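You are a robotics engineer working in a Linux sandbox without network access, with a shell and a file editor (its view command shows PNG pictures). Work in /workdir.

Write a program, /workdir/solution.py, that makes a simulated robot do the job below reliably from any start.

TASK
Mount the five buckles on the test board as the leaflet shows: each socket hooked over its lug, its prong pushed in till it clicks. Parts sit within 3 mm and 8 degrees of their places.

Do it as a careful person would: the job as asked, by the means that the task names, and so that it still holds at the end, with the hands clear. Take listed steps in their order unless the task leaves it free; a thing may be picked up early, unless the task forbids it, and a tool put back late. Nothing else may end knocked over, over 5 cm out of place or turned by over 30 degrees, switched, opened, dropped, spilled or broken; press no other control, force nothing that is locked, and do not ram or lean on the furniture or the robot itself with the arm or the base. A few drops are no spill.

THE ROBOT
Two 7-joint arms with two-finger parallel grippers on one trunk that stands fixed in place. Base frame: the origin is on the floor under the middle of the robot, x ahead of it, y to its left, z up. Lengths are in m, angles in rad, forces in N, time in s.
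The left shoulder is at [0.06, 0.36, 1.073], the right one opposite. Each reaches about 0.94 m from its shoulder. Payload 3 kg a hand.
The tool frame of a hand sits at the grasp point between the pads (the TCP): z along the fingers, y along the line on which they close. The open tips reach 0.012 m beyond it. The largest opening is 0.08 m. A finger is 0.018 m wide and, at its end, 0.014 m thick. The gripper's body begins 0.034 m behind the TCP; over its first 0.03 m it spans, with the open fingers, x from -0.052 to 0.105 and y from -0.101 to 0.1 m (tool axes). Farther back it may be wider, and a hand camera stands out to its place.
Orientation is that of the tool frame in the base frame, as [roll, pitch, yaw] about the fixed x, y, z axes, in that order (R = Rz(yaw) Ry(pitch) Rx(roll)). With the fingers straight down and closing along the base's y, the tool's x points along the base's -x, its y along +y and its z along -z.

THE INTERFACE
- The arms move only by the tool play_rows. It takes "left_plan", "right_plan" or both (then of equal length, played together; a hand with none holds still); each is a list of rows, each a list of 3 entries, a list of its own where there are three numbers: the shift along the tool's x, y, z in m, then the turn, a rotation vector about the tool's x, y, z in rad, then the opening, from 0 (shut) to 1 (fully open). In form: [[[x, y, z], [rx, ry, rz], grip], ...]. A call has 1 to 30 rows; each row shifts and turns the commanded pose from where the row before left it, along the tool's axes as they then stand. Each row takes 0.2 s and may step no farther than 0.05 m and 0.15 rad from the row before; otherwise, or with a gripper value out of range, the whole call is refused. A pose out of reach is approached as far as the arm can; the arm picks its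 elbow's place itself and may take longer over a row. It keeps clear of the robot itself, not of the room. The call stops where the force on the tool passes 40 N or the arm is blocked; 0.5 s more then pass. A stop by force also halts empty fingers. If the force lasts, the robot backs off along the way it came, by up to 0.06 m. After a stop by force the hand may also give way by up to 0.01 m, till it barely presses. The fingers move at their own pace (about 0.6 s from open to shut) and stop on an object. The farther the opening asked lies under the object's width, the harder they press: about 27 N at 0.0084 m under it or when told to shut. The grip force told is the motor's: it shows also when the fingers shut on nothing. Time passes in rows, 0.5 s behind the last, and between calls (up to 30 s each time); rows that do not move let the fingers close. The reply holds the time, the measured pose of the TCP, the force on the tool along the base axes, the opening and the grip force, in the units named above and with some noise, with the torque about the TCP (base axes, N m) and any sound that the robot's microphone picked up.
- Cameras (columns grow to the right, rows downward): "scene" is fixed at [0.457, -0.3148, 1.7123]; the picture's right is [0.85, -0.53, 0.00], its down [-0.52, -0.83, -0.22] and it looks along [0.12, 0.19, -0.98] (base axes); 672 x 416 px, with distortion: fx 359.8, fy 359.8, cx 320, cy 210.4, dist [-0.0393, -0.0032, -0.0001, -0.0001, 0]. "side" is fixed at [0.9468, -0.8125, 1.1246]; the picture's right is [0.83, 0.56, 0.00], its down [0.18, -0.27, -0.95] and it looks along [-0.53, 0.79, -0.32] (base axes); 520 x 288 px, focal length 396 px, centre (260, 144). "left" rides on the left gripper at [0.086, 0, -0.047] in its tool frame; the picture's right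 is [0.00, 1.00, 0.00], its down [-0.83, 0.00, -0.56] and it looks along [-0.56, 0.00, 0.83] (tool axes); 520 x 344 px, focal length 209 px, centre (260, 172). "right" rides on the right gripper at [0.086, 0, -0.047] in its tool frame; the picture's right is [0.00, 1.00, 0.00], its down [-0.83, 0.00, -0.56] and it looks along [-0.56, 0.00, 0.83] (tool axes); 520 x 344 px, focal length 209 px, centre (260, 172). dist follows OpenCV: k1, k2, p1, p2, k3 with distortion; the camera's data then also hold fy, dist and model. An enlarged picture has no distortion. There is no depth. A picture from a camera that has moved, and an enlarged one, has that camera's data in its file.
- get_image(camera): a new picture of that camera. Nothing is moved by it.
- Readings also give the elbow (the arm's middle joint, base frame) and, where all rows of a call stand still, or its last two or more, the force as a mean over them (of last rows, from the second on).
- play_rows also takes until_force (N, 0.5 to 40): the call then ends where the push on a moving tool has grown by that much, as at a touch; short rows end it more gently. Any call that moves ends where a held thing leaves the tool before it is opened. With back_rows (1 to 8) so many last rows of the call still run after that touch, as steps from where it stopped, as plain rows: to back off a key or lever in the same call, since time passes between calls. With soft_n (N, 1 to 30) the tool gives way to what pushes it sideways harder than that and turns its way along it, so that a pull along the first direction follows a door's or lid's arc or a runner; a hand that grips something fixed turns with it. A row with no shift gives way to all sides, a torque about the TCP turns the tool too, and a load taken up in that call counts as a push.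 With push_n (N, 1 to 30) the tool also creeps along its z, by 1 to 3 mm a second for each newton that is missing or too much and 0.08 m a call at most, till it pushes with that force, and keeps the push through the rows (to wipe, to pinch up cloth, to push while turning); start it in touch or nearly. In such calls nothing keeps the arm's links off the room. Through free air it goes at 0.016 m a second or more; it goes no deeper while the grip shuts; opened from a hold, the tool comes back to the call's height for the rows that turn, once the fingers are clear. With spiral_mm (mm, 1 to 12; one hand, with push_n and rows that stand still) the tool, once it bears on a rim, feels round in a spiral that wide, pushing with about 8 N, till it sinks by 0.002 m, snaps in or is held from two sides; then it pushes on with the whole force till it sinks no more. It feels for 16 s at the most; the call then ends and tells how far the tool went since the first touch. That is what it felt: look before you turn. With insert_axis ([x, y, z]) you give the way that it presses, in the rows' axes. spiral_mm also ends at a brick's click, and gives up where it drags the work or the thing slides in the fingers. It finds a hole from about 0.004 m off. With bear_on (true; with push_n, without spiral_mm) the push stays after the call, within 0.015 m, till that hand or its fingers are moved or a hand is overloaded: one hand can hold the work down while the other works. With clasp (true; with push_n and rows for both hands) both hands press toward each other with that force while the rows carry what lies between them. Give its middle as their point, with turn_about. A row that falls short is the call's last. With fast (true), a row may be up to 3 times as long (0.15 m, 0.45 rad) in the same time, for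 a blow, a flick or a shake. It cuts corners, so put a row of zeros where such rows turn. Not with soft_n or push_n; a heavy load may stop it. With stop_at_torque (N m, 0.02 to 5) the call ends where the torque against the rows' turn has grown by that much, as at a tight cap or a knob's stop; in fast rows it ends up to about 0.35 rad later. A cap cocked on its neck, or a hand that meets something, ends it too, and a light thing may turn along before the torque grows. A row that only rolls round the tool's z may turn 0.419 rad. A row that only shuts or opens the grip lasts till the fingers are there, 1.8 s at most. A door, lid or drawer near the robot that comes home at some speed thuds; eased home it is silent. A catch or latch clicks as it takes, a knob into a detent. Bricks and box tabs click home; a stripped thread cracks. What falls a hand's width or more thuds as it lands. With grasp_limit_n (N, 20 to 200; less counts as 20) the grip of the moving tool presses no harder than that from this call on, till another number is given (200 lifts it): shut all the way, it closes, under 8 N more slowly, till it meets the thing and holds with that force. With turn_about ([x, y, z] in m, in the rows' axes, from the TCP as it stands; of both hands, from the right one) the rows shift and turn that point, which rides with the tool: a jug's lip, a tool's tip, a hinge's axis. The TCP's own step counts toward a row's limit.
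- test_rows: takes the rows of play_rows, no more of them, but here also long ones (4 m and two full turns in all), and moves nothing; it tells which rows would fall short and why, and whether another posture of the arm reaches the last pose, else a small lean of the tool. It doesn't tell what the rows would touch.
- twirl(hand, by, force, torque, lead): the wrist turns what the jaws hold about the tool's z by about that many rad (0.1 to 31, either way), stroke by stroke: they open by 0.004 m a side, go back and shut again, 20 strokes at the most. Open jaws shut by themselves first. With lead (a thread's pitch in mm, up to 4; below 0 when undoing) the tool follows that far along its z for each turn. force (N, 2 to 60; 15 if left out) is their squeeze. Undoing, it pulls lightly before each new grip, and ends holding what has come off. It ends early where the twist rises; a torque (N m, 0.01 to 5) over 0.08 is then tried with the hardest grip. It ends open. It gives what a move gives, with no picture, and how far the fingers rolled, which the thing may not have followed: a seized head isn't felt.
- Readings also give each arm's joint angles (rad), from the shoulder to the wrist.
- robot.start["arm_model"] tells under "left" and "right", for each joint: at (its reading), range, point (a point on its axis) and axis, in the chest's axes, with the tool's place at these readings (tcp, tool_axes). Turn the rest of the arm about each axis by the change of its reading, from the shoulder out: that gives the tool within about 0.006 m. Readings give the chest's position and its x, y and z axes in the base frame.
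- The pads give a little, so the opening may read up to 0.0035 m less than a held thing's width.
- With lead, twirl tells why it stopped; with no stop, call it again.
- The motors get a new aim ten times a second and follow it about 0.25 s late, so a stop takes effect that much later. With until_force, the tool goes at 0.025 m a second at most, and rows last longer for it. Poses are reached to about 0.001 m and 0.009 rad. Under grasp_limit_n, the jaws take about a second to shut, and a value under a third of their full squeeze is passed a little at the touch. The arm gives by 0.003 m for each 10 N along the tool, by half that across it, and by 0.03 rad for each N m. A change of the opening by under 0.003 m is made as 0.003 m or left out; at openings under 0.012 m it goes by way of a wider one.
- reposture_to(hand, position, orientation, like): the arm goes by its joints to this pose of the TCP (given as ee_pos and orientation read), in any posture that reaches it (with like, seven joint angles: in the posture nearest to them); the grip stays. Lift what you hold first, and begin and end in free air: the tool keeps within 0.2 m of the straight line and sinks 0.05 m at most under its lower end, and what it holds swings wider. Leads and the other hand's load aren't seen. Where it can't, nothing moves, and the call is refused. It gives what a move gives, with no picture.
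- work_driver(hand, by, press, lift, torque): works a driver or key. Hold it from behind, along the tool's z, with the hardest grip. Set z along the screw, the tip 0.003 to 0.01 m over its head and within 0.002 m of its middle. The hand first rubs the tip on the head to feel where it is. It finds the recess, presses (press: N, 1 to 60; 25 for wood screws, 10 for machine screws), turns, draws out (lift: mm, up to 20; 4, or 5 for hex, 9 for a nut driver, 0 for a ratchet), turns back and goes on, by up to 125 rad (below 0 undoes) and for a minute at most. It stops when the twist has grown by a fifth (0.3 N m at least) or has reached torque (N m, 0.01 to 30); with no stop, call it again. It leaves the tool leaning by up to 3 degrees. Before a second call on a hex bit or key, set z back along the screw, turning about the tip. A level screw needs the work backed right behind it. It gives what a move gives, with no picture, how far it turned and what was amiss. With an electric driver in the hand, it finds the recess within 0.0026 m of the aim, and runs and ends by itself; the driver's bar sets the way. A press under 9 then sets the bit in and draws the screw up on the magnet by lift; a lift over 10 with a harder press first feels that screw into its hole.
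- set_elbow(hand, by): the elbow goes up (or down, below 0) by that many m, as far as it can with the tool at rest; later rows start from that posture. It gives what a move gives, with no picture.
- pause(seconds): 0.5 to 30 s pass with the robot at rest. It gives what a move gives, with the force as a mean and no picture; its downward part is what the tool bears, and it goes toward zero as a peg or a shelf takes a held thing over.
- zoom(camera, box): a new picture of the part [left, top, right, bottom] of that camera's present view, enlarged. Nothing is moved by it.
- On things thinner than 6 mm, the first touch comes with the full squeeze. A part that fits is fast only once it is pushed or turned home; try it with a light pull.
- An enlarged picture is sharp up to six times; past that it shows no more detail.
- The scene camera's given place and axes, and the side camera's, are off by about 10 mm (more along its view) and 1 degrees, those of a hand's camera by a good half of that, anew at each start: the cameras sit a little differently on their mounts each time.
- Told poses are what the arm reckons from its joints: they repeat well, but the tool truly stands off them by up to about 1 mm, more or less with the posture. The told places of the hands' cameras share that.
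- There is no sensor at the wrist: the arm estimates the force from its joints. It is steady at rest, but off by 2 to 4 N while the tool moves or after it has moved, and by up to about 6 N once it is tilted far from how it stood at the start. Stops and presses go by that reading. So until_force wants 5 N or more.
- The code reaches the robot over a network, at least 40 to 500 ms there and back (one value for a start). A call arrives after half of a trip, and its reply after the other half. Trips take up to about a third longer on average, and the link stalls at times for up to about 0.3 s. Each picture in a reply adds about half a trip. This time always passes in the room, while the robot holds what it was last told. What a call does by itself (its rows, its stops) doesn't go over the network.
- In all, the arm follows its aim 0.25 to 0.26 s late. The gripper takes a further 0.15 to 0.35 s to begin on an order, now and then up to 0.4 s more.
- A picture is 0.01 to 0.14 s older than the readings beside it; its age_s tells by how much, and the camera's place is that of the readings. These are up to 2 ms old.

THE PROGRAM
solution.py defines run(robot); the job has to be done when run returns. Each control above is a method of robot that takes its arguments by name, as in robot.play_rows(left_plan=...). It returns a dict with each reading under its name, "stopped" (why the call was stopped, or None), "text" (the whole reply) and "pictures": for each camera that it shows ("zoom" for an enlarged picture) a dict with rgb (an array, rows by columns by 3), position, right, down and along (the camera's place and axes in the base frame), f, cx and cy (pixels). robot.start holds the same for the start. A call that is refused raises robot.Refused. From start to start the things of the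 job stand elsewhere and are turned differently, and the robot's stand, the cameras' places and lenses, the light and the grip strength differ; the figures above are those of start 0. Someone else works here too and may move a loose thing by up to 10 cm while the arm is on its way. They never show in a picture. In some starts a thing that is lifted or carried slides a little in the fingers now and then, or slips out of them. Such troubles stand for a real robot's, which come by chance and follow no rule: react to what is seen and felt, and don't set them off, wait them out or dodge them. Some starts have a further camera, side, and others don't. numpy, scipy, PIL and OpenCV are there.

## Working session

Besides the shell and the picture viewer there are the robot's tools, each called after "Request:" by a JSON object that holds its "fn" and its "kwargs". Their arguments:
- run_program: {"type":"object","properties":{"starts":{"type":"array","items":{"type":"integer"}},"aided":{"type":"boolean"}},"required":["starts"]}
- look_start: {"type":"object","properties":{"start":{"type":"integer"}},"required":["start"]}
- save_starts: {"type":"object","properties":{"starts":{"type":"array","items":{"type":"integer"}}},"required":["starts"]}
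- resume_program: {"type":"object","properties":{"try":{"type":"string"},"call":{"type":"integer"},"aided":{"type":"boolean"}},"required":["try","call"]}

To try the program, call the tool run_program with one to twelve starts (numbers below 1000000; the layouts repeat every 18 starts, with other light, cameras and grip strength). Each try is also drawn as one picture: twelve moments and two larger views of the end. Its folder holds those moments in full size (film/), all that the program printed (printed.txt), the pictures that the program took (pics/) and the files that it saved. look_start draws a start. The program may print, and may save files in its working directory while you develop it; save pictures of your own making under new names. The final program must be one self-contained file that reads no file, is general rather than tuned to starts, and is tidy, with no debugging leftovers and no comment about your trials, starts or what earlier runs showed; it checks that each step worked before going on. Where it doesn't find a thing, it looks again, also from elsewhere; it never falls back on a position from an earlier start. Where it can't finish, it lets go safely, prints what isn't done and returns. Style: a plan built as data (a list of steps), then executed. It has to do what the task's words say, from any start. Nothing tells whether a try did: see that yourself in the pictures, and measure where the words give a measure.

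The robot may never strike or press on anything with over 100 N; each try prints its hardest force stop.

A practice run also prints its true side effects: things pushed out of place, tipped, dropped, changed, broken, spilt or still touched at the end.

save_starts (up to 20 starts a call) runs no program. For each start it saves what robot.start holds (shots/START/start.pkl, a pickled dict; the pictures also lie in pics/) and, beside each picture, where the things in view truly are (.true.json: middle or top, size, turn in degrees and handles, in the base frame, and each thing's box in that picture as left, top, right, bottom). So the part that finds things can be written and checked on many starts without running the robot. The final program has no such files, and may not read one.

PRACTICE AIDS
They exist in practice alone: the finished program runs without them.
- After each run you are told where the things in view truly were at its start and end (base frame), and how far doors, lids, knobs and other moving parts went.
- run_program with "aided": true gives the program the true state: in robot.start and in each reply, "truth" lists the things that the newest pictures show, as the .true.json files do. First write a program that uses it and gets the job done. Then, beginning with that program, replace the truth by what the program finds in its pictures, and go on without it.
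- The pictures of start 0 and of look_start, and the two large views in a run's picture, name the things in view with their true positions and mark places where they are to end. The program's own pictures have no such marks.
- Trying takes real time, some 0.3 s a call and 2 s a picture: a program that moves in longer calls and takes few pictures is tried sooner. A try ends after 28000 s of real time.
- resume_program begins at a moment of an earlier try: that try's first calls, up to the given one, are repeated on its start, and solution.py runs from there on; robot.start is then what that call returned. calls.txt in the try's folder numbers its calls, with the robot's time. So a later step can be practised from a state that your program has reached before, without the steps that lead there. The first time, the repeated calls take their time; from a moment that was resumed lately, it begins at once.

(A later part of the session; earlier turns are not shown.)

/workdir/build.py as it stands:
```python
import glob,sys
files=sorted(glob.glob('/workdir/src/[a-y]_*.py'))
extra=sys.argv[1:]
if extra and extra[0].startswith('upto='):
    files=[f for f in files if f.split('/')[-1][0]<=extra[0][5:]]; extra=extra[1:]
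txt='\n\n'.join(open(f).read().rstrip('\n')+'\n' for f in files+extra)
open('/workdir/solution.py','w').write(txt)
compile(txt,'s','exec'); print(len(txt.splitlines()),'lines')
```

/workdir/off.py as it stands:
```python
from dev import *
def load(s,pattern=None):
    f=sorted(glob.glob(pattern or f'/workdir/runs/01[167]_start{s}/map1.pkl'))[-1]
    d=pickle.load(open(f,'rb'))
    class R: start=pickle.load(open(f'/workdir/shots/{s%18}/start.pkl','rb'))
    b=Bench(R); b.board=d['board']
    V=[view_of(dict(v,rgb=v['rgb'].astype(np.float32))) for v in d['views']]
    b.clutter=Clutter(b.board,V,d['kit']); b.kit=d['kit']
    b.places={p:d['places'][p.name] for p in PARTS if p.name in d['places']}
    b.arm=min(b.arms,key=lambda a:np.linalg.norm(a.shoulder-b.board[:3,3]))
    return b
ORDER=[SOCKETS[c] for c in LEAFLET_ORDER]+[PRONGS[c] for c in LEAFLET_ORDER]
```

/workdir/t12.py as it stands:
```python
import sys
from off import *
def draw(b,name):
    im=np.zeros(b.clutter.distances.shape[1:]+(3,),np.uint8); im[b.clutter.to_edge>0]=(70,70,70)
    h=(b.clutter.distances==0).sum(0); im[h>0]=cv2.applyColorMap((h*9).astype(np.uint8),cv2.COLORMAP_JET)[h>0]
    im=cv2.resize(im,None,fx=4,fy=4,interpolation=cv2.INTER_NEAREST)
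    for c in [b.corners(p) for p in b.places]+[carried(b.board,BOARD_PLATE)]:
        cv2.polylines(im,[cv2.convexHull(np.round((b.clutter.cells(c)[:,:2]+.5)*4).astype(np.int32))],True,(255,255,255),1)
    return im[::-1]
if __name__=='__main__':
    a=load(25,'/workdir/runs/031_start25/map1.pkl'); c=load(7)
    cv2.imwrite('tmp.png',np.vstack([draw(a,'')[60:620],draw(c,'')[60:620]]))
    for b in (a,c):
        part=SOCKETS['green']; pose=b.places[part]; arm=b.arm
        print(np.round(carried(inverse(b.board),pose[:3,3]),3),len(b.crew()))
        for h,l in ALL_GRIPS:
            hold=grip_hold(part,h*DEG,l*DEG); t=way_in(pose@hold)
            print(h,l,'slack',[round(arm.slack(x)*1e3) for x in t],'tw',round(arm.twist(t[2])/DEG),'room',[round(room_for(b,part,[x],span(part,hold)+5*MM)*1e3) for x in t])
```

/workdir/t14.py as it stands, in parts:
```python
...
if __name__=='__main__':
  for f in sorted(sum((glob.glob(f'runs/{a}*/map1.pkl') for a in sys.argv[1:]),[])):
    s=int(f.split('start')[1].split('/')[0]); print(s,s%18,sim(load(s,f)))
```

Request:
{"fn": "run_program", "kwargs": {"starts": [3001,3002,3003,3004,3005,3006,3007,3008,3009,3010,3011,3012]}}

```text
start 3001: the program ran to its end; ended at 477 s after 329 calls; force stops 0; side effects: none; picture: runs/044_start3001/film.png
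truly, at the start (base frame, m): buckle socket middle [0.403, -0.028, 0.726], turned -37.0 degrees; buckle socket middle [0.424, -0.089, 0.726], turned -21.0 degrees; buckle socket middle [0.543, 0.119, 0.726], turned -14.0 degrees; buckle socket middle [0.514, -0.196, 0.726], turned -63.0 degrees; buckle socket middle [0.465, 0.05, 0.727], turned -40.0 degrees; buckle prong middle [0.651, -0.307, 0.726], turned -71.0 degrees; buckle prong middle [0.607, -0.21, 0.726], turned -29.0 degrees; buckle prong middle [0.726, -0.348, 0.726], turned -35.0 degrees; buckle prong middle [0.876, -0.195, 0.726], turned -26.0 degrees; buckle prong middle [0.81, -0.239, 0.727], turned -44.0 degrees; light switch rocker middle [0.837, 0.271, 1.193], turned to 7.0 degrees (shut -7.0, open 7.0); leaflet middle [0.77, 0.106, 0.853], turned -46.0 degrees; bearing block middle [0.781, -0.428, 0.743], turned -39.0 degrees; bearing block middle [0.827, -0.382, 0.743], turned -31.0 degrees; test board middle [0.651, -0.078, 0.736], turned -45.0 degrees; bearing block middle [0.824, -0.47, 0.743], turned -54.0 degrees
truly, at the end (base frame, m): buckle socket middle [0.591, 0.044, 0.742], turned -45.0 degrees; buckle socket middle [0.627, 0.006, 0.742], turned -44.0 degrees; buckle socket middle [0.667, -0.036, 0.742], turned -45.0 degrees; buckle socket middle [0.709, -0.082, 0.742], turned -45.0 degrees; buckle socket middle [0.758, -0.135, 0.743], turned -45.0 degrees; buckle prong middle [0.578, 0.031, 0.742], turned -45.0 degrees; buckle prong middle [0.614, -0.008, 0.742], turned -44.0 degrees; buckle prong middle [0.653, -0.049, 0.742], turned -45.0 degrees; buckle prong middle [0.696, -0.095, 0.742], turned -45.0 degrees; buckle prong middle [0.745, -0.148, 0.743], turned -45.0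 degrees; door lever middle [0.609, 0.554, 1.021], turned to -0.0 degrees (shut 0.0, open 40.0); door middle [0.404, 0.758, 0.999], turned to 0.0 degrees (shut 0.0, open 100.0)
truly, parts that move: light switch rocker turns from -7 (shut) to 7 (open) degrees: 7 at the start, 7 to 7 on the way, 7 at the end; door lever turns from 0 (shut) to 40 (open) degrees: -0 at the start, -0 to -0 on the way, -0 at the end; door turns from 0 (shut) to 100 (open) degrees: 0 at the start, 0 to 0 on the way, 0 at the end

start 3002: the program ran to its end; ended at 490 s after 329 calls; force stops 0; side effects: none; picture: runs/044_start3002/film.png
truly, at the start (base frame, m): buckle socket middle [0.421, -0.1, 0.726], turned -28.0 degrees; buckle socket middle [0.505, -0.173, 0.726], turned -48.0 degrees; buckle socket middle [0.563, 0.076, 0.726], turned -20.0 degrees; buckle socket middle [0.489, -0.241, 0.726], turned -47.0 degrees; buckle socket middle [0.456, -0.017, 0.727], turned -52.0 degrees; buckle prong middle [0.618, -0.331, 0.726], turned -70.0 degrees; buckle prong middle [0.547, -0.283, 0.726], turned -13.0 degrees; buckle prong middle [0.707, -0.396, 0.726], turned -45.0 degrees; buckle prong middle [0.87, -0.267, 0.726], turned -35.0 degrees; buckle prong middle [0.814, -0.336, 0.727], turned -37.0 degrees; test board middle [0.651, -0.148, 0.736], turned -45.0 degrees; bearing block middle [0.781, -0.499, 0.743], turned -39.0 degrees; bearing block middle [0.827, -0.453, 0.743], turned -31.0 degrees; bearing block middle [0.824, -0.541, 0.743], turned -54.0 degrees; light switch rocker middle [0.837, 0.2, 1.193], turned to 7.0 degrees (shut -7.0, open 7.0); bearing block middle [0.87, -0.495, 0.743], turned -49.0 degrees
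truly, at the end (base frame, m): buckle socket middle [0.591, -0.027, 0.742], turned -45.0 degrees; buckle socket middle [0.627, -0.065, 0.742], turned -45.0 degrees; buckle socket middle [0.666, -0.106, 0.742], turned -45.0 degrees; buckle socket middle [0.71, -0.153, 0.742], turned -45.0 degrees; buckle socket middle [0.758, -0.205, 0.743], turned -45.0 degrees; buckle prong middle [0.578, -0.04, 0.742], turned -45.0 degrees; buckle prong middle [0.614, -0.078, 0.742], turned -45.0 degrees; buckle prong middle [0.653, -0.12, 0.742], turned -45.0 degrees; buckle prong middle [0.696, -0.166, 0.742], turned -45.0 degrees; buckle prong middle [0.745, -0.218, 0.743], turned -45.0 degrees; door lever middle [0.609, 0.483, 1.021], turned to -0.0 degrees (shut 0.0, open 40.0); door middle [0.404, 0.687, 0.999], turned to 0.0 degrees (shut 0.0, open 100.0)
truly, parts that move: light switch rocker turns from -7 (shut) to 7 (open) degrees: 7 at the start, 7 to 7 on the way, 7 at the end; door lever turns from 0 (shut) to 40 (open) degrees: -0 at the start, -0 to -0 on the way, -0 at the end; door turns from 0 (shut) to 100 (open) degrees: 0 at the start, 0 to 0 on the way, 0 at the end

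start 3003: the program ran to its end; ended at 468 s after 331 calls; force stops 0; side effects: none; picture: runs/044_start3003/film.png
truly, at the start (base frame, m): buckle socket middle [0.337, -0.036, 0.726], turned 1.0 degrees; buckle socket middle [0.423, -0.092, 0.726], turned -60.0 degrees; buckle socket middle [0.468, 0.111, 0.726], turned -54.0 degrees; buckle socket middle [0.447, -0.191, 0.726], turned -57.0 degrees; buckle socket middle [0.38, 0.057, 0.727], turned -42.0 degrees; buckle prong middle [0.59, -0.29, 0.726], turned -35.0 degrees; buckle prong middle [0.522, -0.235, 0.726], turned -18.0 degrees; buckle prong middle [0.658, -0.339, 0.726], turned -24.0 degrees; buckle prong middle [0.788, -0.166, 0.726], turned -45.0 degrees; buckle prong middle [0.724, -0.285, 0.727], turned -86.0 degrees; leaflet middle [0.799, 0.042, 0.853], turned -45.0 degrees; test board middle [0.58, -0.078, 0.736], turned -45.0 degrees; bearing block middle [0.711, -0.428, 0.743], turned -39.0 degrees; bearing block middle [0.757, -0.382, 0.743], turned -31.0 degrees; bearing block middle [0.753, -0.47, 0.743], turned -54.0 degrees; tumbler barrel middle [0.838, -0.343, 0.769], turned 135.0 degrees
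truly, at the end (base frame, m): buckle socket middle [0.52, 0.044, 0.742], turned -45.0 degrees; buckle socket middle [0.556, 0.006, 0.742], turned -45.0 degrees; buckle socket middle [0.595, -0.037, 0.742], turned -45.0 degrees; buckle socket middle [0.639, -0.083, 0.742], turned -45.0 degrees; buckle socket middle [0.687, -0.135, 0.743], turned -45.0 degrees; buckle prong middle [0.507, 0.031, 0.742], turned -45.0 degrees; buckle prong middle [0.542, -0.007, 0.742], turned -45.0 degrees; buckle prong middle [0.582, -0.05, 0.742], turned -45.0 degrees; buckle prong middle [0.626, -0.096, 0.742], turned -45.0 degrees; buckle prong middle [0.674, -0.148, 0.743], turned -45.0 degrees; door lever middle [0.538, 0.554, 1.021], turned to -0.0 degrees (shut 0.0, open 40.0); door middle [0.334, 0.758, 0.999], turned to 0.0 degrees (shut 0.0, open 100.0)
truly, parts that move: door lever turns from 0 (shut) to 40 (open) degrees: -0 at the start, -0 to -0 on the way, -0 at the end; door turns from 0 (shut) to 100 (open) degrees: 0 at the start, 0 to 0 on the way, 0 at the end

start 3004: the program ran to its end; ended at 485 s after 328 calls; force stops 0; side effects: none; picture: runs/044_start3004/film.png
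truly, at the start (base frame, m): buckle socket middle [0.286, -0.022, 0.726], turned -47.0 degrees; buckle socket middle [0.336, -0.079, 0.726], turned -53.0 degrees; buckle socket middle [0.447, 0.083, 0.726], turned -41.0 degrees; buckle socket middle [0.445, -0.151, 0.726], turned -58.0 degrees; buckle socket middle [0.381, 0.05, 0.727], turned -28.0 degrees; buckle prong middle [0.556, -0.265, 0.726], turned -71.0 degrees; buckle prong middle [0.516, -0.22, 0.726], turned -49.0 degrees; buckle prong middle [0.617, -0.35, 0.726], turned -38.0 degrees; buckle prong middle [0.822, -0.159, 0.726], turned -75.0 degrees; buckle prong middle [0.74, -0.271, 0.727], turned -84.0 degrees; leaflet middle [0.722, 0.117, 0.853], turned -49.0 degrees; bearing block middle [0.711, -0.428, 0.743], turned -39.0 degrees; bearing block middle [0.757, -0.382, 0.743], turned -31.0 degrees; light switch rocker middle [0.766, 0.271, 1.193], turned to 7.0 degrees (shut -7.0, open 7.0); bearing block middle [0.753, -0.47, 0.743], turned -54.0 degrees; door lever middle [0.538, 0.554, 1.021], turned to -0.0 degrees (shut 0.0, open 40.0)
truly, at the end (base frame, m): buckle socket middle [0.52, 0.044, 0.742], turned -45.0 degrees; buckle socket middle [0.556, 0.006, 0.742], turned -45.0 degrees; buckle socket middle [0.595, -0.036, 0.742], turned -45.0 degrees; buckle socket middle [0.639, -0.083, 0.742], turned -45.0 degrees; buckle socket middle [0.687, -0.135, 0.743], turned -46.0 degrees; buckle prong middle [0.506, 0.031, 0.742], turned -45.0 degrees; buckle prong middle [0.542, -0.007, 0.742], turned -45.0 degrees; buckle prong middle [0.582, -0.049, 0.742], turned -45.0 degrees; buckle prong middle [0.626, -0.096, 0.742], turned -45.0 degrees; buckle prong middle [0.674, -0.148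, 0.743], turned -46.0 degrees; door lever middle [0.538, 0.554, 1.021], turned to -0.0 degrees (shut 0.0, open 40.0); light switch rocker middle [0.766, 0.271, 1.193], turned to 7.0 degrees (shut -7.0, open 7.0); door middle [0.334, 0.758, 0.999], turned to 0.0 degrees (shut 0.0, open 100.0)
truly, parts that move: light switch rocker turns from -7 (shut) to 7 (open) degrees: 7 at the start, 7 to 7 on the way, 7 at the end; door lever turns from 0 (shut) to 40 (open) degrees: -0 at the start, -0 to -0 on the way, -0 at the end; door turns from 0 (shut) to 100 (open) degrees: 0 at the start, 0 to 0 on the way, 0 at the end

start 3005: the program ran to its end; ended at 661 s after 426 calls; force stops 0; side effects: none; picture: runs/044_start3005/film.png
truly, at the start (base frame, m): buckle socket middle [0.276, 0.139, 0.726], turned 23.0 degrees; buckle socket middle [0.369, 0.166, 0.726], turned 8.0 degrees; buckle socket middle [0.294, 0.347, 0.726], turned -6.0 degrees; buckle socket middle [0.474, 0.14, 0.726], turned 20.0 degrees; buckle socket middle [0.303, 0.282, 0.727], turned -1.0 degrees; buckle prong middle [0.722, 0.171, 0.726], turned -1.0 degrees; buckle prong middle [0.577, 0.142, 0.726], turned 14.0 degrees; buckle prong middle [0.773, 0.159, 0.726], turned -3.0 degrees; buckle prong middle [0.784, 0.372, 0.726], turned -15.0 degrees; buckle prong middle [0.757, 0.258, 0.727], turned -17.0 degrees; light switch rocker middle [0.4, 0.684, 1.193], turned to 7.0 degrees (shut -7.0, open 7.0); leaflet middle [0.561, 0.563, 0.853], turned 3.0 degrees; test board middle [0.515, 0.305, 0.736], turned 0.0 degrees; door lever middle [0.039, 0.722, 1.021], turned to -0.0 degrees (shut 0.0, open 40.0)
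truly, at the end (base frame, m): buckle socket middle [0.386, 0.349, 0.742], turned 0.0 degrees; buckle socket middle [0.439, 0.347, 0.742], turned 1.0 degrees; buckle socket middle [0.497, 0.346, 0.742], turned 0.0 degrees; buckle socket middle [0.56, 0.343, 0.742], turned 0.0 degrees; buckle socket middle [0.631, 0.341, 0.743], turned 0.0 degrees; buckle prong middle [0.386, 0.33, 0.742], turned 0.0 degrees; buckle prong middle [0.439, 0.328, 0.742], turned 1.0 degrees; buckle prong middle [0.497, 0.327, 0.742], turned 0.0 degrees; buckle prong middle [0.56, 0.325, 0.742], turned 0.0 degrees; buckle prong middle [0.631, 0.322, 0.743], turned 0.0 degrees; light switch rocker middle [0.4, 0.684, 1.193], turned to 7.0 degrees (shut -7.0, open 7.0); leaflet middle [0.561, 0.563, 0.853], turned 3.0 degrees; test board middle [0.515, 0.305, 0.736], turned 0.0 degrees
truly, parts that move: light switch rocker turns from -7 (shut) to 7 (open) degrees: 7 at the start, 7 to 7 on the way, 7 at the end; door lever turns from 0 (shut) to 40 (open) degrees: -0 at the start, -0 to -0 on the way, -0 at the end

start 3006: the program ran to its end; ended at 452 s after 324 calls; force stops 0; side effects: none; picture: runs/044_start3006/film.png
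truly, at the start (base frame, m): buckle socket middle [0.389, -0.078, 0.726], turned -62.0 degrees; buckle socket middle [0.376, 0.024, 0.726], turned -51.0 degrees; buckle socket middle [0.486, 0.178, 0.726], turned -42.0 degrees; buckle socket middle [0.417, -0.171, 0.726], turned -62.0 degrees; buckle socket middle [0.413, 0.073, 0.727], turned -42.0 degrees; buckle prong middle [0.524, -0.265, 0.726], turned -64.0 degrees; buckle prong middle [0.485, -0.233, 0.726], turned -42.0 degrees; buckle prong middle [0.596, -0.322, 0.726], turned -35.0 degrees; buckle prong middle [0.775, -0.172, 0.726], turned -49.0 degrees; buckle prong middle [0.737, -0.243, 0.727], turned -57.0 degrees; bearing block middle [0.711, -0.428, 0.743], turned -39.0 degrees; bearing block middle [0.757, -0.382, 0.743], turned -31.0 degrees; leaflet middle [0.778, 0.075, 0.853], turned -37.0 degrees; tumbler barrel middle [0.838, -0.343, 0.769], turned 135.0 degrees; bearing block middle [0.753, -0.47, 0.743], turned -54.0 degrees; test board middle [0.58, -0.078, 0.736], turned -45.0 degrees
truly, at the end (base frame, m): buckle socket middle [0.52, 0.044, 0.742], turned -44.0 degrees; buckle socket middle [0.556, 0.005, 0.742], turned -45.0 degrees; buckle socket middle [0.596, -0.036, 0.742], turned -45.0 degrees; buckle socket middle [0.639, -0.083, 0.742], turned -45.0 degrees; buckle socket middle [0.687, -0.135, 0.743], turned -45.0 degrees; buckle prong middle [0.507, 0.03, 0.742], turned -44.0 degrees; buckle prong middle [0.543, -0.008, 0.742], turned -45.0 degrees; buckle prong middle [0.582, -0.049, 0.742], turned -45.0 degrees; buckle prong middle [0.626, -0.096, 0.742], turned -45.0 degrees; buckle prong middle [0.674, -0.149, 0.743], turned -45.0 degrees; door middle [0.334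, 0.758, 0.999], turned to 0.0 degrees (shut 0.0, open 100.0)
truly, parts that move: door turns from 0 (shut) to 100 (open) degrees: 0 at the start, 0 to 0 on the way, 0 at the end

start 3007: the program ran to its end; ended at 467 s after 327 calls; force stops 0; side effects: none; picture: runs/044_start3007/film.png
truly, at the start (base frame, m): buckle socket middle [0.372, 0.009, 0.726], turned -3.0 degrees; buckle socket middle [0.437, -0.066, 0.726], turned -56.0 degrees; buckle socket middle [0.593, 0.265, 0.726], turned -60.0 degrees; buckle socket middle [0.533, -0.086, 0.726], turned -63.0 degrees; buckle socket middle [0.446, 0.108, 0.727], turned -24.0 degrees; buckle prong middle [0.704, -0.227, 0.726], turned -78.0 degrees; buckle prong middle [0.569, -0.18, 0.726], turned -51.0 degrees; buckle prong middle [0.755, -0.275, 0.726], turned -29.0 degrees; buckle prong middle [0.855, -0.139, 0.726], turned -24.0 degrees; buckle prong middle [0.801, -0.209, 0.727], turned -63.0 degrees; leaflet middle [0.854, 0.124, 0.853], turned -40.0 degrees; test board middle [0.651, -0.007, 0.736], turned -45.0 degrees; bearing block middle [0.781, -0.357, 0.743], turned -39.0 degrees; door lever middle [0.609, 0.625, 1.021], turned to -0.0 degrees (shut 0.0, open 40.0); bearing block middle [0.827, -0.311, 0.743], turned -31.0 degrees; bearing block middle [0.824, -0.4, 0.743], turned -54.0 degrees
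truly, at the end (base frame, m): buckle socket middle [0.591, 0.115, 0.742], turned -44.0 degrees; buckle socket middle [0.626, 0.077, 0.742], turned -45.0 degrees; buckle socket middle [0.666, 0.035, 0.742], turned -45.0 degrees; buckle socket middle [0.71, -0.012, 0.742], turned -45.0 degrees; buckle socket middle [0.757, -0.064, 0.743], turned -45.0 degrees; buckle prong middle [0.578, 0.101, 0.742], turned -44.0 degrees; buckle prong middle [0.613, 0.064, 0.742], turned -45.0 degrees; buckle prong middle [0.653, 0.022, 0.742], turned -45.0 degrees; buckle prong middle [0.696, -0.025, 0.742], turned -45.0 degrees; buckle prong middle [0.744, -0.077, 0.743], turned -45.0 degrees; door lever middle [0.609, 0.625, 1.021], turned to -0.0 degrees (shut 0.0, open 40.0)
truly, parts that move: door lever turns from 0 (shut) to 40 (open) degrees: -0 at the start, -0 to -0 on the way, -0 at the end

start 3008: the program ran to its end; ended at 481 s after 335 calls; force stops 0; side effects: none; picture: runs/044_start3008/film.png
truly, at the start (base frame, m): buckle socket middle [0.284, -0.096, 0.726], turned -30.0 degrees; buckle socket middle [0.36, -0.178, 0.726], turned -62.0 degrees; buckle socket middle [0.477, 0.065, 0.726], turned -25.0 degrees; buckle socket middle [0.433, -0.243, 0.726], turned -75.0 degrees; buckle socket middle [0.423, -0.01, 0.727], turned -31.0 degrees; buckle prong middle [0.546, -0.364, 0.726], turned -54.0 degrees; buckle prong middle [0.525, -0.278, 0.726], turned -52.0 degrees; buckle prong middle [0.626, -0.396, 0.726], turned -6.0 degrees; buckle prong middle [0.812, -0.279, 0.726], turned -23.0 degrees; buckle prong middle [0.743, -0.331, 0.727], turned -61.0 degrees; leaflet middle [0.753, 0.045, 0.853], turned -49.0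 degrees; test board middle [0.58, -0.148, 0.736], turned -45.0 degrees; light switch rocker middle [0.766, 0.2, 1.193], turned to 7.0 degrees (shut -7.0, open 7.0); bearing block middle [0.711, -0.499, 0.743], turned -39.0 degrees; door lever middle [0.538, 0.483, 1.021], turned to -0.0 degrees (shut 0.0, open 40.0); bearing block middle [0.757, -0.453, 0.743], turned -31.0 degrees
truly, at the end (base frame, m): buckle socket middle [0.52, -0.027, 0.742], turned -45.0 degrees; buckle socket middle [0.556, -0.065, 0.742], turned -45.0 degrees; buckle socket middle [0.596, -0.107, 0.742], turned -45.0 degrees; buckle socket middle [0.638, -0.153, 0.742], turned -45.0 degrees; buckle socket middle [0.687, -0.206, 0.743], turned -45.0 degrees; buckle prong middle [0.506, -0.04, 0.742], turned -45.0 degrees; buckle prong middle [0.543, -0.078, 0.742], turned -45.0 degrees; buckle prong middle [0.583, -0.12, 0.742], turned -45.0 degrees; buckle prong middle [0.625, -0.166, 0.742], turned -45.0 degrees; buckle prong middle [0.674, -0.219, 0.743], turned -45.0 degrees; door lever middle [0.538, 0.483, 1.021], turned to -0.0 degrees (shut 0.0, open 40.0); door middle [0.334, 0.687, 0.999], turned to 0.0 degrees (shut 0.0, open 100.0); light switch rocker middle [0.766, 0.2, 1.193], turned to 7.0 degrees (shut -7.0, open 7.0)
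truly, parts that move: light switch rocker turns from -7 (shut) to 7 (open) degrees: 7 at the start, 7 to 7 on the way, 7 at the end; door lever turns from 0 (shut) to 40 (open) degrees: -0 at the start, -0 to -0 on the way, -0 at the end; door turns from 0 (shut) to 100 (open) degrees: 0 at the start, 0 to 0 on the way, 0 at the end

start 3009: the program ran to its end; ended at 557 s after 364 calls; force stops 0; side effects: none; picture: runs/044_start3009/film.png
truly, at the start (base frame, m): buckle socket middle [0.331, 0.019, 0.726], turned -48.0 degrees; buckle socket middle [0.442, -0.087, 0.726], turned -84.0 degrees; buckle socket middle [0.488, 0.145, 0.726], turned -53.0 degrees; buckle socket middle [0.483, -0.158, 0.726], turned -40.0 degrees; buckle socket middle [0.426, 0.058, 0.727], turned -40.0 degrees; buckle prong middle [0.57, -0.244, 0.726], turned -46.0 degrees; buckle prong middle [0.539, -0.211, 0.726], turned -46.0 degrees; buckle prong middle [0.688, -0.318, 0.726], turned -24.0 degrees; buckle prong middle [0.86, -0.122, 0.726], turned -72.0 degrees; buckle prong middle [0.776, -0.234, 0.727], turned -70.0 degrees; leaflet middle [0.744, 0.156, 0.853], turned -49.0 degrees; bearing block middle [0.746, -0.392, 0.743], turned -39.0 degrees; bearing block middle [0.792, -0.346, 0.743], turned -31.0 degrees; bearing block middle [0.788, -0.435, 0.743], turned -54.0 degrees; bearing block middle [0.834, -0.389, 0.743], turned -49.0 degrees; tumbler barrel middle [0.873, -0.308, 0.769], turned 135.0 degrees
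truly, at the end (base frame, m): buckle socket middle [0.555, 0.079, 0.742], turned -45.0 degrees; buckle socket middle [0.592, 0.041, 0.742], turned -45.0 degrees; buckle socket middle [0.63, -0.001, 0.742], turned -46.0 degrees; buckle socket middle [0.674, -0.047, 0.742], turned -46.0 degrees; buckle socket middle [0.722, -0.1, 0.743], turned -45.0 degrees; buckle prong middle [0.542, 0.066, 0.742], turned -45.0 degrees; buckle prong middle [0.578, 0.028, 0.742], turned -45.0 degrees; buckle prong middle [0.617, -0.014, 0.742], turned -46.0 degrees; buckle prong middle [0.661, -0.06, 0.742], turned -46.0 degrees; buckle prong middle [0.709, -0.113, 0.743], turned -45.0 degrees; door lever middle [0.573, 0.589, 1.021], turned to -0.0 degrees (shut 0.0, open 40.0); light switch rocker middle [0.802, 0.307, 1.193], turned to 7.0 degrees (shut -7.0, open 7.0)
truly, parts that move: door lever turns from 0 (shut) to 40 (open) degrees: -0 at the start, -0 to -0 on the way, -0 at the end; light switch rocker turns from -7 (shut) to 7 (open) degrees: 7 at the start, 7 to 7 on the way, 7 at the end

start 3010: the program ran to its end; ended at 549 s after 322 calls; force stops 0; side effects: none; picture: runs/044_start3010/film.png
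truly, at the start (base frame, m): buckle socket middle [0.433, 0.064, 0.726], turned -36.0 degrees; buckle socket middle [0.443, -0.034, 0.726], turned -52.0 degrees; buckle socket middle [0.527, 0.208, 0.726], turned -36.0 degrees; buckle socket middle [0.521, -0.07, 0.726], turned -30.0 degrees; buckle socket middle [0.474, 0.143, 0.727], turned -19.0 degrees; buckle prong middle [0.638, -0.246, 0.726], turned -64.0 degrees; buckle prong middle [0.557, -0.134, 0.726], turned -31.0 degrees; buckle prong middle [0.743, -0.237, 0.726], turned -8.0 degrees; buckle prong middle [0.866, -0.093, 0.726], turned -62.0 degrees; buckle prong middle [0.812, -0.165, 0.727], turned -36.0 degrees; leaflet middle [0.814, 0.204, 0.853], turned -44.0 degrees; bearing block middle [0.781, -0.357, 0.743], turned -39.0 degrees; test board middle [0.651, -0.007, 0.736], turned -45.0 degrees; bearing block middle [0.827, -0.311, 0.743], turned -31.0 degrees; bearing block middle [0.824, -0.4, 0.743], turned -54.0 degrees; tumbler barrel middle [0.909, -0.272, 0.769], turned 135.0 degrees
truly, at the end (base frame, m): buckle socket middle [0.59, 0.115, 0.742], turned -46.0 degrees; buckle socket middle [0.627, 0.076, 0.742], turned -45.0 degrees; buckle socket middle [0.666, 0.035, 0.742], turned -45.0 degrees; buckle socket middle [0.709, -0.012, 0.742], turned -45.0 degrees; buckle socket middle [0.758, -0.063, 0.743], turned -45.0 degrees; buckle prong middle [0.577, 0.102, 0.742], turned -46.0 degrees; buckle prong middle [0.613, 0.063, 0.742], turned -45.0 degrees; buckle prong middle [0.653, 0.022, 0.742], turned -45.0 degrees; buckle prong middle [0.696, -0.025, 0.742], turned -45.0 degrees; buckle prong middle [0.744, -0.077, 0.743], turned -45.0 degrees; door lever middle [0.609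, 0.625, 1.021], turned to -0.0 degrees (shut 0.0, open 40.0)
truly, parts that move: door lever turns from 0 (shut) to 40 (open) degrees: -0 at the start, -0 to -0 on the way, -0 at the end

start 3011: the program ran to its end; ended at 609 s after 351 calls; force stops 0; side effects: none; picture: runs/044_start3011/film.png
truly, at the start (base frame, m): buckle socket middle [0.404, -0.094, 0.726], turned -10.0 degrees; buckle socket middle [0.365, -0.056, 0.726], turned -61.0 degrees; buckle socket middle [0.489, 0.116, 0.726], turned -35.0 degrees; buckle socket middle [0.479, -0.154, 0.726], turned -59.0 degrees; buckle socket middle [0.394, 0.056, 0.727], turned -24.0 degrees; buckle prong middle [0.516, -0.274, 0.726], turned -44.0 degrees; buckle prong middle [0.491, -0.23, 0.726], turned -63.0 degrees; buckle prong middle [0.664, -0.326, 0.726], turned 7.0 degrees; buckle prong middle [0.832, -0.195, 0.726], turned -43.0 degrees; buckle prong middle [0.716, -0.243, 0.727], turned -43.0 degrees; light switch rocker middle [0.766, 0.271, 1.193], turned to 7.0 degrees (shut -7.0, open 7.0); leaflet middle [0.743, 0.088, 0.853], turned -44.0 degrees; test board middle [0.58, -0.078, 0.736], turned -45.0 degrees; door lever middle [0.538, 0.554, 1.021], turned to -0.0 degrees (shut 0.0, open 40.0); bearing block middle [0.711, -0.428, 0.743], turned -39.0 degrees; bearing block middle [0.757, -0.382, 0.743], turned -31.0 degrees
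truly, at the end (base frame, m): buckle socket middle [0.52, 0.044, 0.742], turned -45.0 degrees; buckle socket middle [0.556, 0.006, 0.742], turned -45.0 degrees; buckle socket middle [0.595, -0.036, 0.742], turned -45.0 degrees; buckle socket middle [0.639, -0.083, 0.742], turned -45.0 degrees; buckle socket middle [0.687, -0.134, 0.743], turned -45.0 degrees; buckle prong middle [0.506, 0.031, 0.742], turned -45.0 degrees; buckle prong middle [0.543, -0.007, 0.742], turned -45.0 degrees; buckle prong middle [0.582, -0.049, 0.742], turned -45.0 degrees; buckle prong middle [0.626, -0.096, 0.742], turned -45.0 degrees; buckle prong middle [0.674, -0.148, 0.743], turned -45.0 degrees; door lever middle [0.538, 0.554, 1.021], turned to -0.0 degrees (shut 0.0, open 40.0); light switch rocker middle [0.766, 0.271, 1.193], turned to 7.0 degrees (shut -7.0, open 7.0); door middle [0.334, 0.758, 0.999], turned to 0.0 degrees (shut 0.0, open 100.0)
truly, parts that move: light switch rocker turns from -7 (shut) to 7 (open) degrees: 7 at the start, 7 to 7 on the way, 7 at the end; door lever turns from 0 (shut) to 40 (open) degrees: -0 at the start, -0 to -0 on the way, -0 at the end; door turns from 0 (shut) to 100 (open) degrees: 0 at the start, 0 to 0 on the way, 0 at the end

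start 3012: the program ran to its end; ended at 527 s after 368 calls; force stops 0; side effects: none; picture: runs/044_start3012/film.png
truly, at the start (base frame, m): buckle socket middle [0.308, -0.125, 0.726], turned -51.0 degrees; buckle socket middle [0.385, -0.164, 0.726], turned -65.0 degrees; buckle socket middle [0.491, 0.04, 0.726], turned -59.0 degrees; buckle socket middle [0.437, -0.242, 0.726], turned -67.0 degrees; buckle socket middle [0.411, 0.002, 0.727], turned -75.0 degrees; buckle prong middle [0.532, -0.343, 0.726], turned -34.0 degrees; buckle prong middle [0.51, -0.278, 0.726], turned -36.0 degrees; buckle prong middle [0.608, -0.384, 0.726], turned -34.0 degrees; buckle prong middle [0.768, -0.257, 0.726], turned -40.0 degrees; buckle prong middle [0.713, -0.34, 0.727], turned -41.0 degrees; leaflet middle [0.749, 0.05, 0.853], turned -41.0 degrees; light switch rocker middle [0.766, 0.2, 1.193], turned to 7.0 degrees (shut -7.0, open 7.0); test board middle [0.58, -0.148, 0.736], turned -45.0 degrees; bearing block middle [0.711, -0.499, 0.743], turned -39.0 degrees; door lever middle [0.538, 0.483, 1.021], turned to -0.0 degrees (shut 0.0, open 40.0); bearing block middle [0.757, -0.453, 0.743], turned -31.0 degrees
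truly, at the end (base frame, m): buckle socket middle [0.52, -0.027, 0.742], turned -45.0 degrees; buckle socket middle [0.556, -0.065, 0.742], turned -45.0 degrees; buckle socket middle [0.596, -0.107, 0.742], turned -45.0 degrees; buckle socket middle [0.639, -0.153, 0.742], turned -45.0 degrees; buckle socket middle [0.687, -0.205, 0.743], turned -45.0 degrees; buckle prong middle [0.507, -0.04, 0.742], turned -45.0 degrees; buckle prong middle [0.543, -0.078, 0.742], turned -45.0 degrees; buckle prong middle [0.582, -0.12, 0.742], turned -45.0 degrees; buckle prong middle [0.625, -0.166, 0.742], turned -45.0 degrees; buckle prong middle [0.674, -0.218, 0.743], turned -45.0 degrees; door lever middle [0.538, 0.483, 1.021], turned to -0.0 degrees (shut 0.0, open 40.0); door middle [0.334, 0.687, 0.999], turned to 0.0 degrees (shut 0.0, open 100.0); light switch rocker middle [0.766, 0.2, 1.193], turned to 7.0 degrees (shut -7.0, open 7.0)
truly, parts that move: light switch rocker turns from -7 (shut) to 7 (open) degrees: 7 at the start, 7 to 7 on the way, 7 at the end; door lever turns from 0 (shut) to 40 (open) degrees: -0 at the start, -0 to -0 on the way, -0 at the end; door turns from 0 (shut) to 100 (open) degrees: 0 at the start, 0 to 0 on the way, 0 at the end
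```

```bash
cd /workdir && python3 summ.py 044 | cut -c1-170; cat > t28.py <<'EOF'
from off import *
from t12 import draw
import sys
ims=[]
for f in sorted(sum((glob.glob(f'runs/{a}*/map1.pkl') for a in sys.argv[1:]),[])):
    s=int(f.split('start')[1].split('/')[0]); b=load(s,f)
    im=cv2.resize(draw(b,'')[0:640,160:1080],(345,240),interpolation=cv2.INTER_AREA); cv2.putText(im,str(s),(3,235),0,.5,(0,255,255),1); ims.append(im)
while len(ims)%4: ims.append(ims[0]*0)
cv2.imwrite('m.png',np.vstack([np.hstack(ims[i:i+4]) for i in range(0,len(ims),4)]))
EOF
python3 t28.py 043 044
```

```text
044_start3001 t  477.1  grip 41.4 minsup 0.75 snaps [20, 21, 20, 23, 21] lower 0.4 1.2 -0.2 1.4 -0.3 0.4 0.3 1.3 0.8 0.8
044_start3002 t  490.4  grip 26.1 minsup 0.70 snaps [12, 17, 18, 16, 18] lower 0.8 0.5 0.6 0.8 0.3 0.5 0.3 0.8 0.5 0.8
044_start3003 t  467.6  grip 25.8 minsup 0.72 snaps [18, 22, 17, 16, 20] lower -0.2 1.1 -0.2 1.1 0.1 1.0 0.1 0.9 0.7 1.0
044_start3004 t  485.4  grip 34.9 minsup 0.73 snaps [19, 17, 21, 12, 15] lower -0.3 0.9 0.4 1.2 0.6 0.9 -0.5 1.1 -0.1 0.8
044_start3005 t  661.0  grip 38.2 minsup 0.69 snaps [13, 20, 19, 19, 20] lower 0.7 0.8 0.5 1.1 0.1 0.8 0.1 14.3 1.3 0.1 1.0
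044_start3006 t  452.1  grip 24.9 minsup 0.76 snaps [18, 21, 17, 20, 16] lower 0.7 1.6 0.6 1.0 -0.0 0.9 0.4 0.9 -0.1 1.0
044_start3007 t  466.7  grip 26.9 minsup 0.70 snaps [23, 18, 21, 19, 16] lower -0.2 1.5 0.4 1.5 0.0 1.1 -0.2 8.3 1.1 -0.5 1.3
      161.2 #112   held black socket [0.8, 1.1, -2.9, 3.4, 0.1, 0.1] 0.91 ov 26
044_start3008 t  481.1  grip 44.2 minsup 0.73 snaps [18, 20, 21, 17, 20] lower 0.4 1.1 0.4 1.6 -0.3 1.1 -0.6 1.3 -0.6 1.0
044_start3009 t  557.4  grip 25.5 minsup 0.01 snaps [14, 18, 24, 15, 15] lower 0.5 1.1 0.5 1.5 -0.1 1.7 -0.6 1.1 -0.1 1.7
      330.0 #212   lying red prong moved [10.6, 11.6, 0.0, -0.0, 0.0, 2.4] at [121.3, -160.0, -16.0, 0.0, -0.0, 1.5] 0.01 ov 41
      330.0 #212 PRINT red prong, lay it before its socket: the red prong is not where it was
      473.9 #309   SLIDE blue prong ('right', '
      489.1 #319   lying blue prong moved [-1.4, 1.4, 0.0, 0.0, 0.0, 4.6] at [215.2, 96.1, -16.0, 0.0, 0.0, -22.2] 0.96 ov 56
044_start3010 t  549.1  grip 43.2 minsup 0.72 snaps [23, 20, 17, 20, 21] lower 0.1 1.0 0.4 1.2 0.7 0.9 0.1 1.1 -0.5 1.1
044_start3011 t  609.2  grip 32.2 minsup 0.77 snaps [19, 21, 11, 16, 16] lower 0.7 1.3 1.1 1.5 -0.2 1.5 -0.5 1.6 -0.0 1.3
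044_start3012 t  527.2  grip 26.4 minsup 0.66 snaps [17, 21, 20, 20, 26] lower 0.3 0.7 0.9 1.0 0.4 1.3 0.1 -0.1 0.5 1.3 0.7
      160.7 #108 PRINT black socket, hook it over its lug: the jaws missed the black socket
      227.3 #153   lying black socket moved [-0.2, -0.3, -0.0, -0.0, -0.0, -0.4] at [115.8, 11.3, -0.0, -0.0, -0.0, -0.4] 0.66 ov 37
```

View /workdir/m.png

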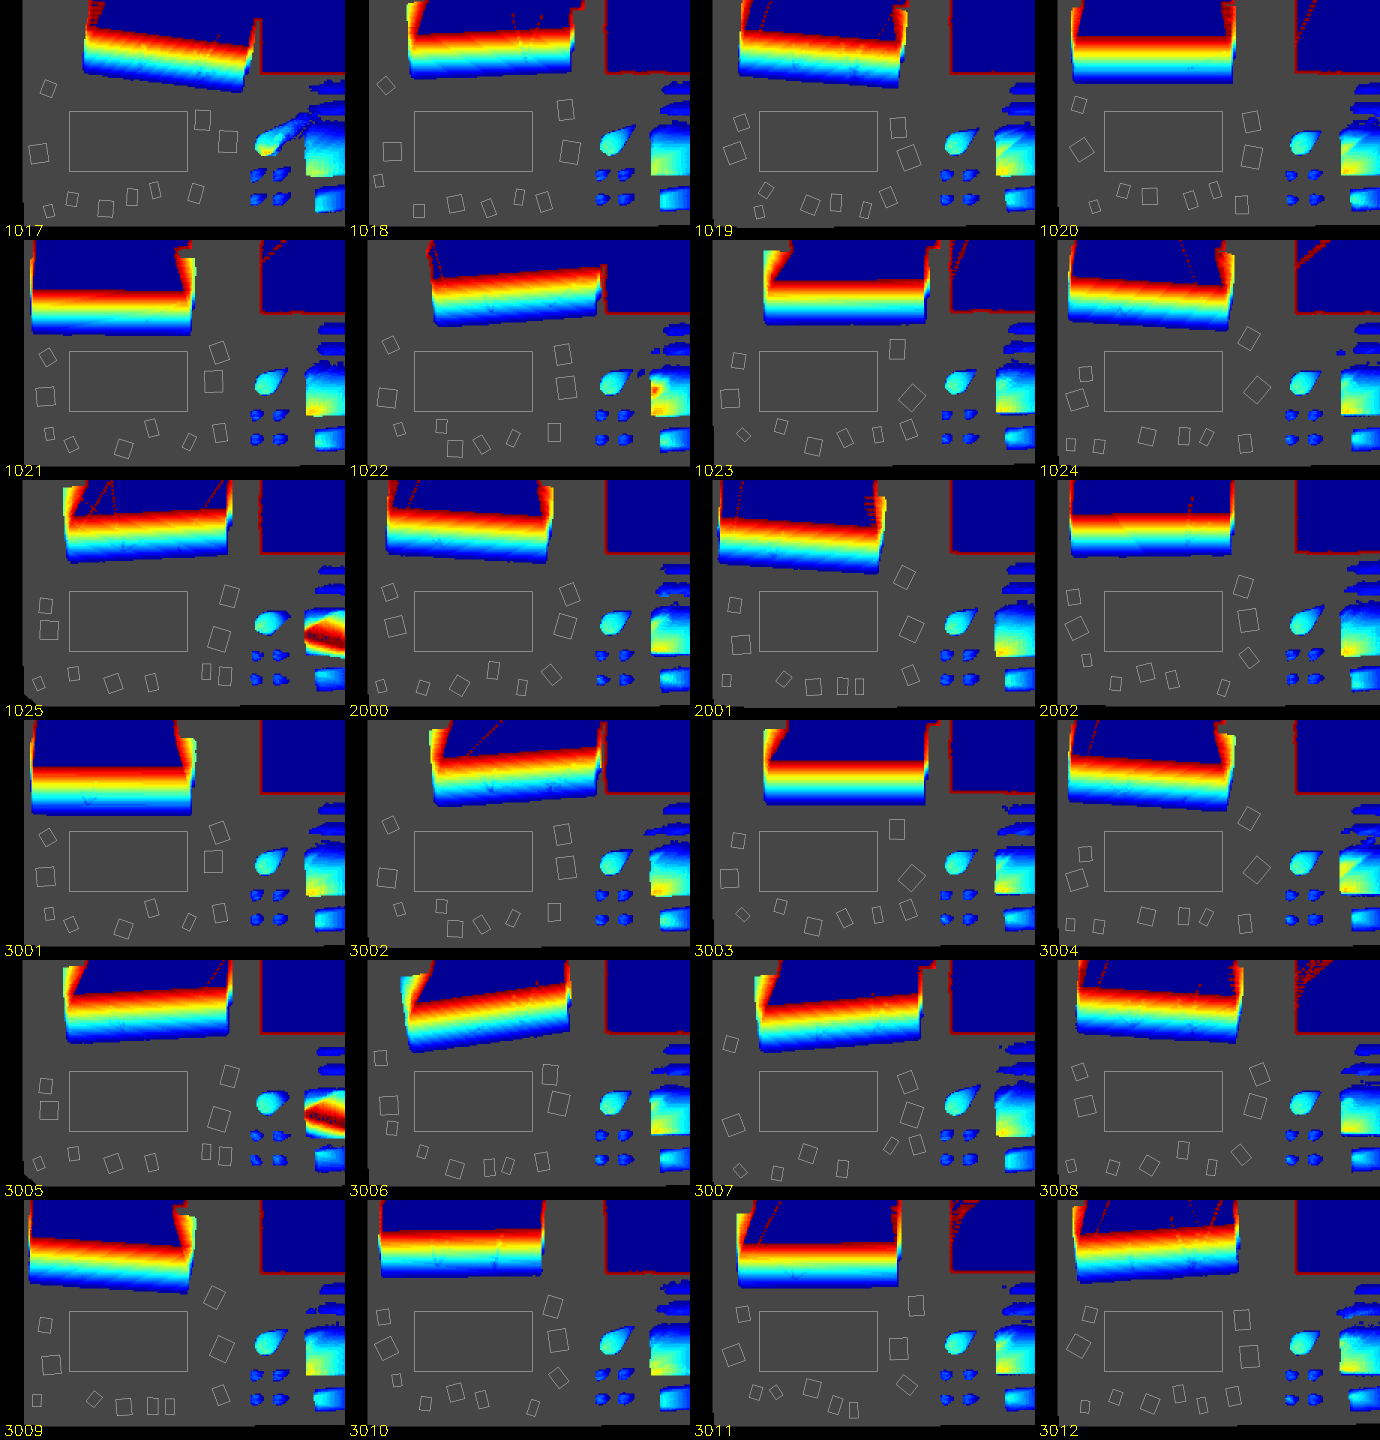

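```bash
cd /workdir && python3 build.py && cp solution.py final_v6.py && rm -rf src_v6 && cp -r src src_v6 && awk 'length>120' solution.py; grep -nE 'open\(|pickle|imwrite|truth|print\(|start [0-9]|TODO|debug' solution.py; python3 -m pyflakes solution.py 2>&1 | head; sed -n 1,60p solution.py; grep -n '#' solution.py | grep -v -- '-----'
```

```text
1700 lines
1676:        print(f"{label}: {trouble}")
1700:            print(f"Not done: the {colour} buckle, from this step on: {left[0].part.name}, {left[0].task}.")
python3.13: No module named pyflakes
"""Mount five buckles on the test board: every socket over its lug, then every prong into its socket.

The hand cameras are calibrated on the board, and parts are found by laying drawings of them on the
edges in a picture. The job is the list PLAN at the end of this file: each step has a test that tells
whether it is done, and the first step that is not done is always the next one to be carried out.
"""

import contextlib
import copy
import functools
import itertools
from collections import Counter, namedtuple

import cv2
import numpy as np
from scipy.ndimage import gaussian_filter1d
from scipy.optimize import least_squares
from scipy.spatial.transform import Rotation
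from scipy.stats import siegelslopes

MM = 1e-3
DEG = np.pi / 180


# ---------------------------------------------------------------------------
# Poses: 4 x 4 matrices
# ---------------------------------------------------------------------------

def rigid(shift=(0, 0, 0), turn=(0, 0, 0)):
    """The pose with this origin and this rotation vector."""
    pose = np.eye(4)
    pose[:3, :3] = cv2.Rodrigues(np.array(turn, float))[0]
    pose[:3, 3] = shift
    return pose


def shifted(x=0.0, y=0.0, z=0.0):
    return rigid((x, y, z))


def raised(pose, height):
    return shifted(z=height) @ pose


def level(place, yaw):
    return rigid(place, (0, 0, yaw))


def inverse(pose):
    return np.linalg.inv(pose)


def carried(pose, points):
    """Points of a frame, expressed in the frame that the pose is given in."""
    return np.asarray(points, float) @ pose[:3, :3].T + pose[:3, 3]


def turn_of(pose):
    return Rotation.from_matrix(pose[:3, :3]).as_rotvec()

26:# Poses: 4 x 4 matrices
112:# The kit. Drawings are in mm: x to the right, y the way a prong goes in, z up.
113:# A socket's origin lies under the middle of its mouth and a prong's under the
114:# middle of its shoulder, so the halves of a shut buckle have the same pose.
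115:# The board's origin is the middle of its top face.
275:# Pictures
278:# `support` is the share of a thing's edges that were found; `extent` counts edges that coincide only once.
576:# An arm
770:# What else stands on the table
925:# The bench: where things are, and how the arms get about among them
933:# Round the board's middle: how far back and how high a camera goes, with the hand's heading and lean in degrees.
936:# Where a camera goes in the board's frame, again with heading and lean.
954:    # What is where
993:    # Getting about
1054:    # Finding things
1201:# Choosing how to take a part, or how to slide it to where it can be taken
1204:# `hold` is the tool's pose in the part's frame. With a `goal`, shut fingertips slide the part there.
1211:# Headings and leans of the hand in degrees. Mounting needs the jaws on a part's sides and the camera behind it.
1358:# The steps
1417:        # Taken by its ends, a prong is shoved forward till a pad meets its middle tine.
1606:# The plan
```

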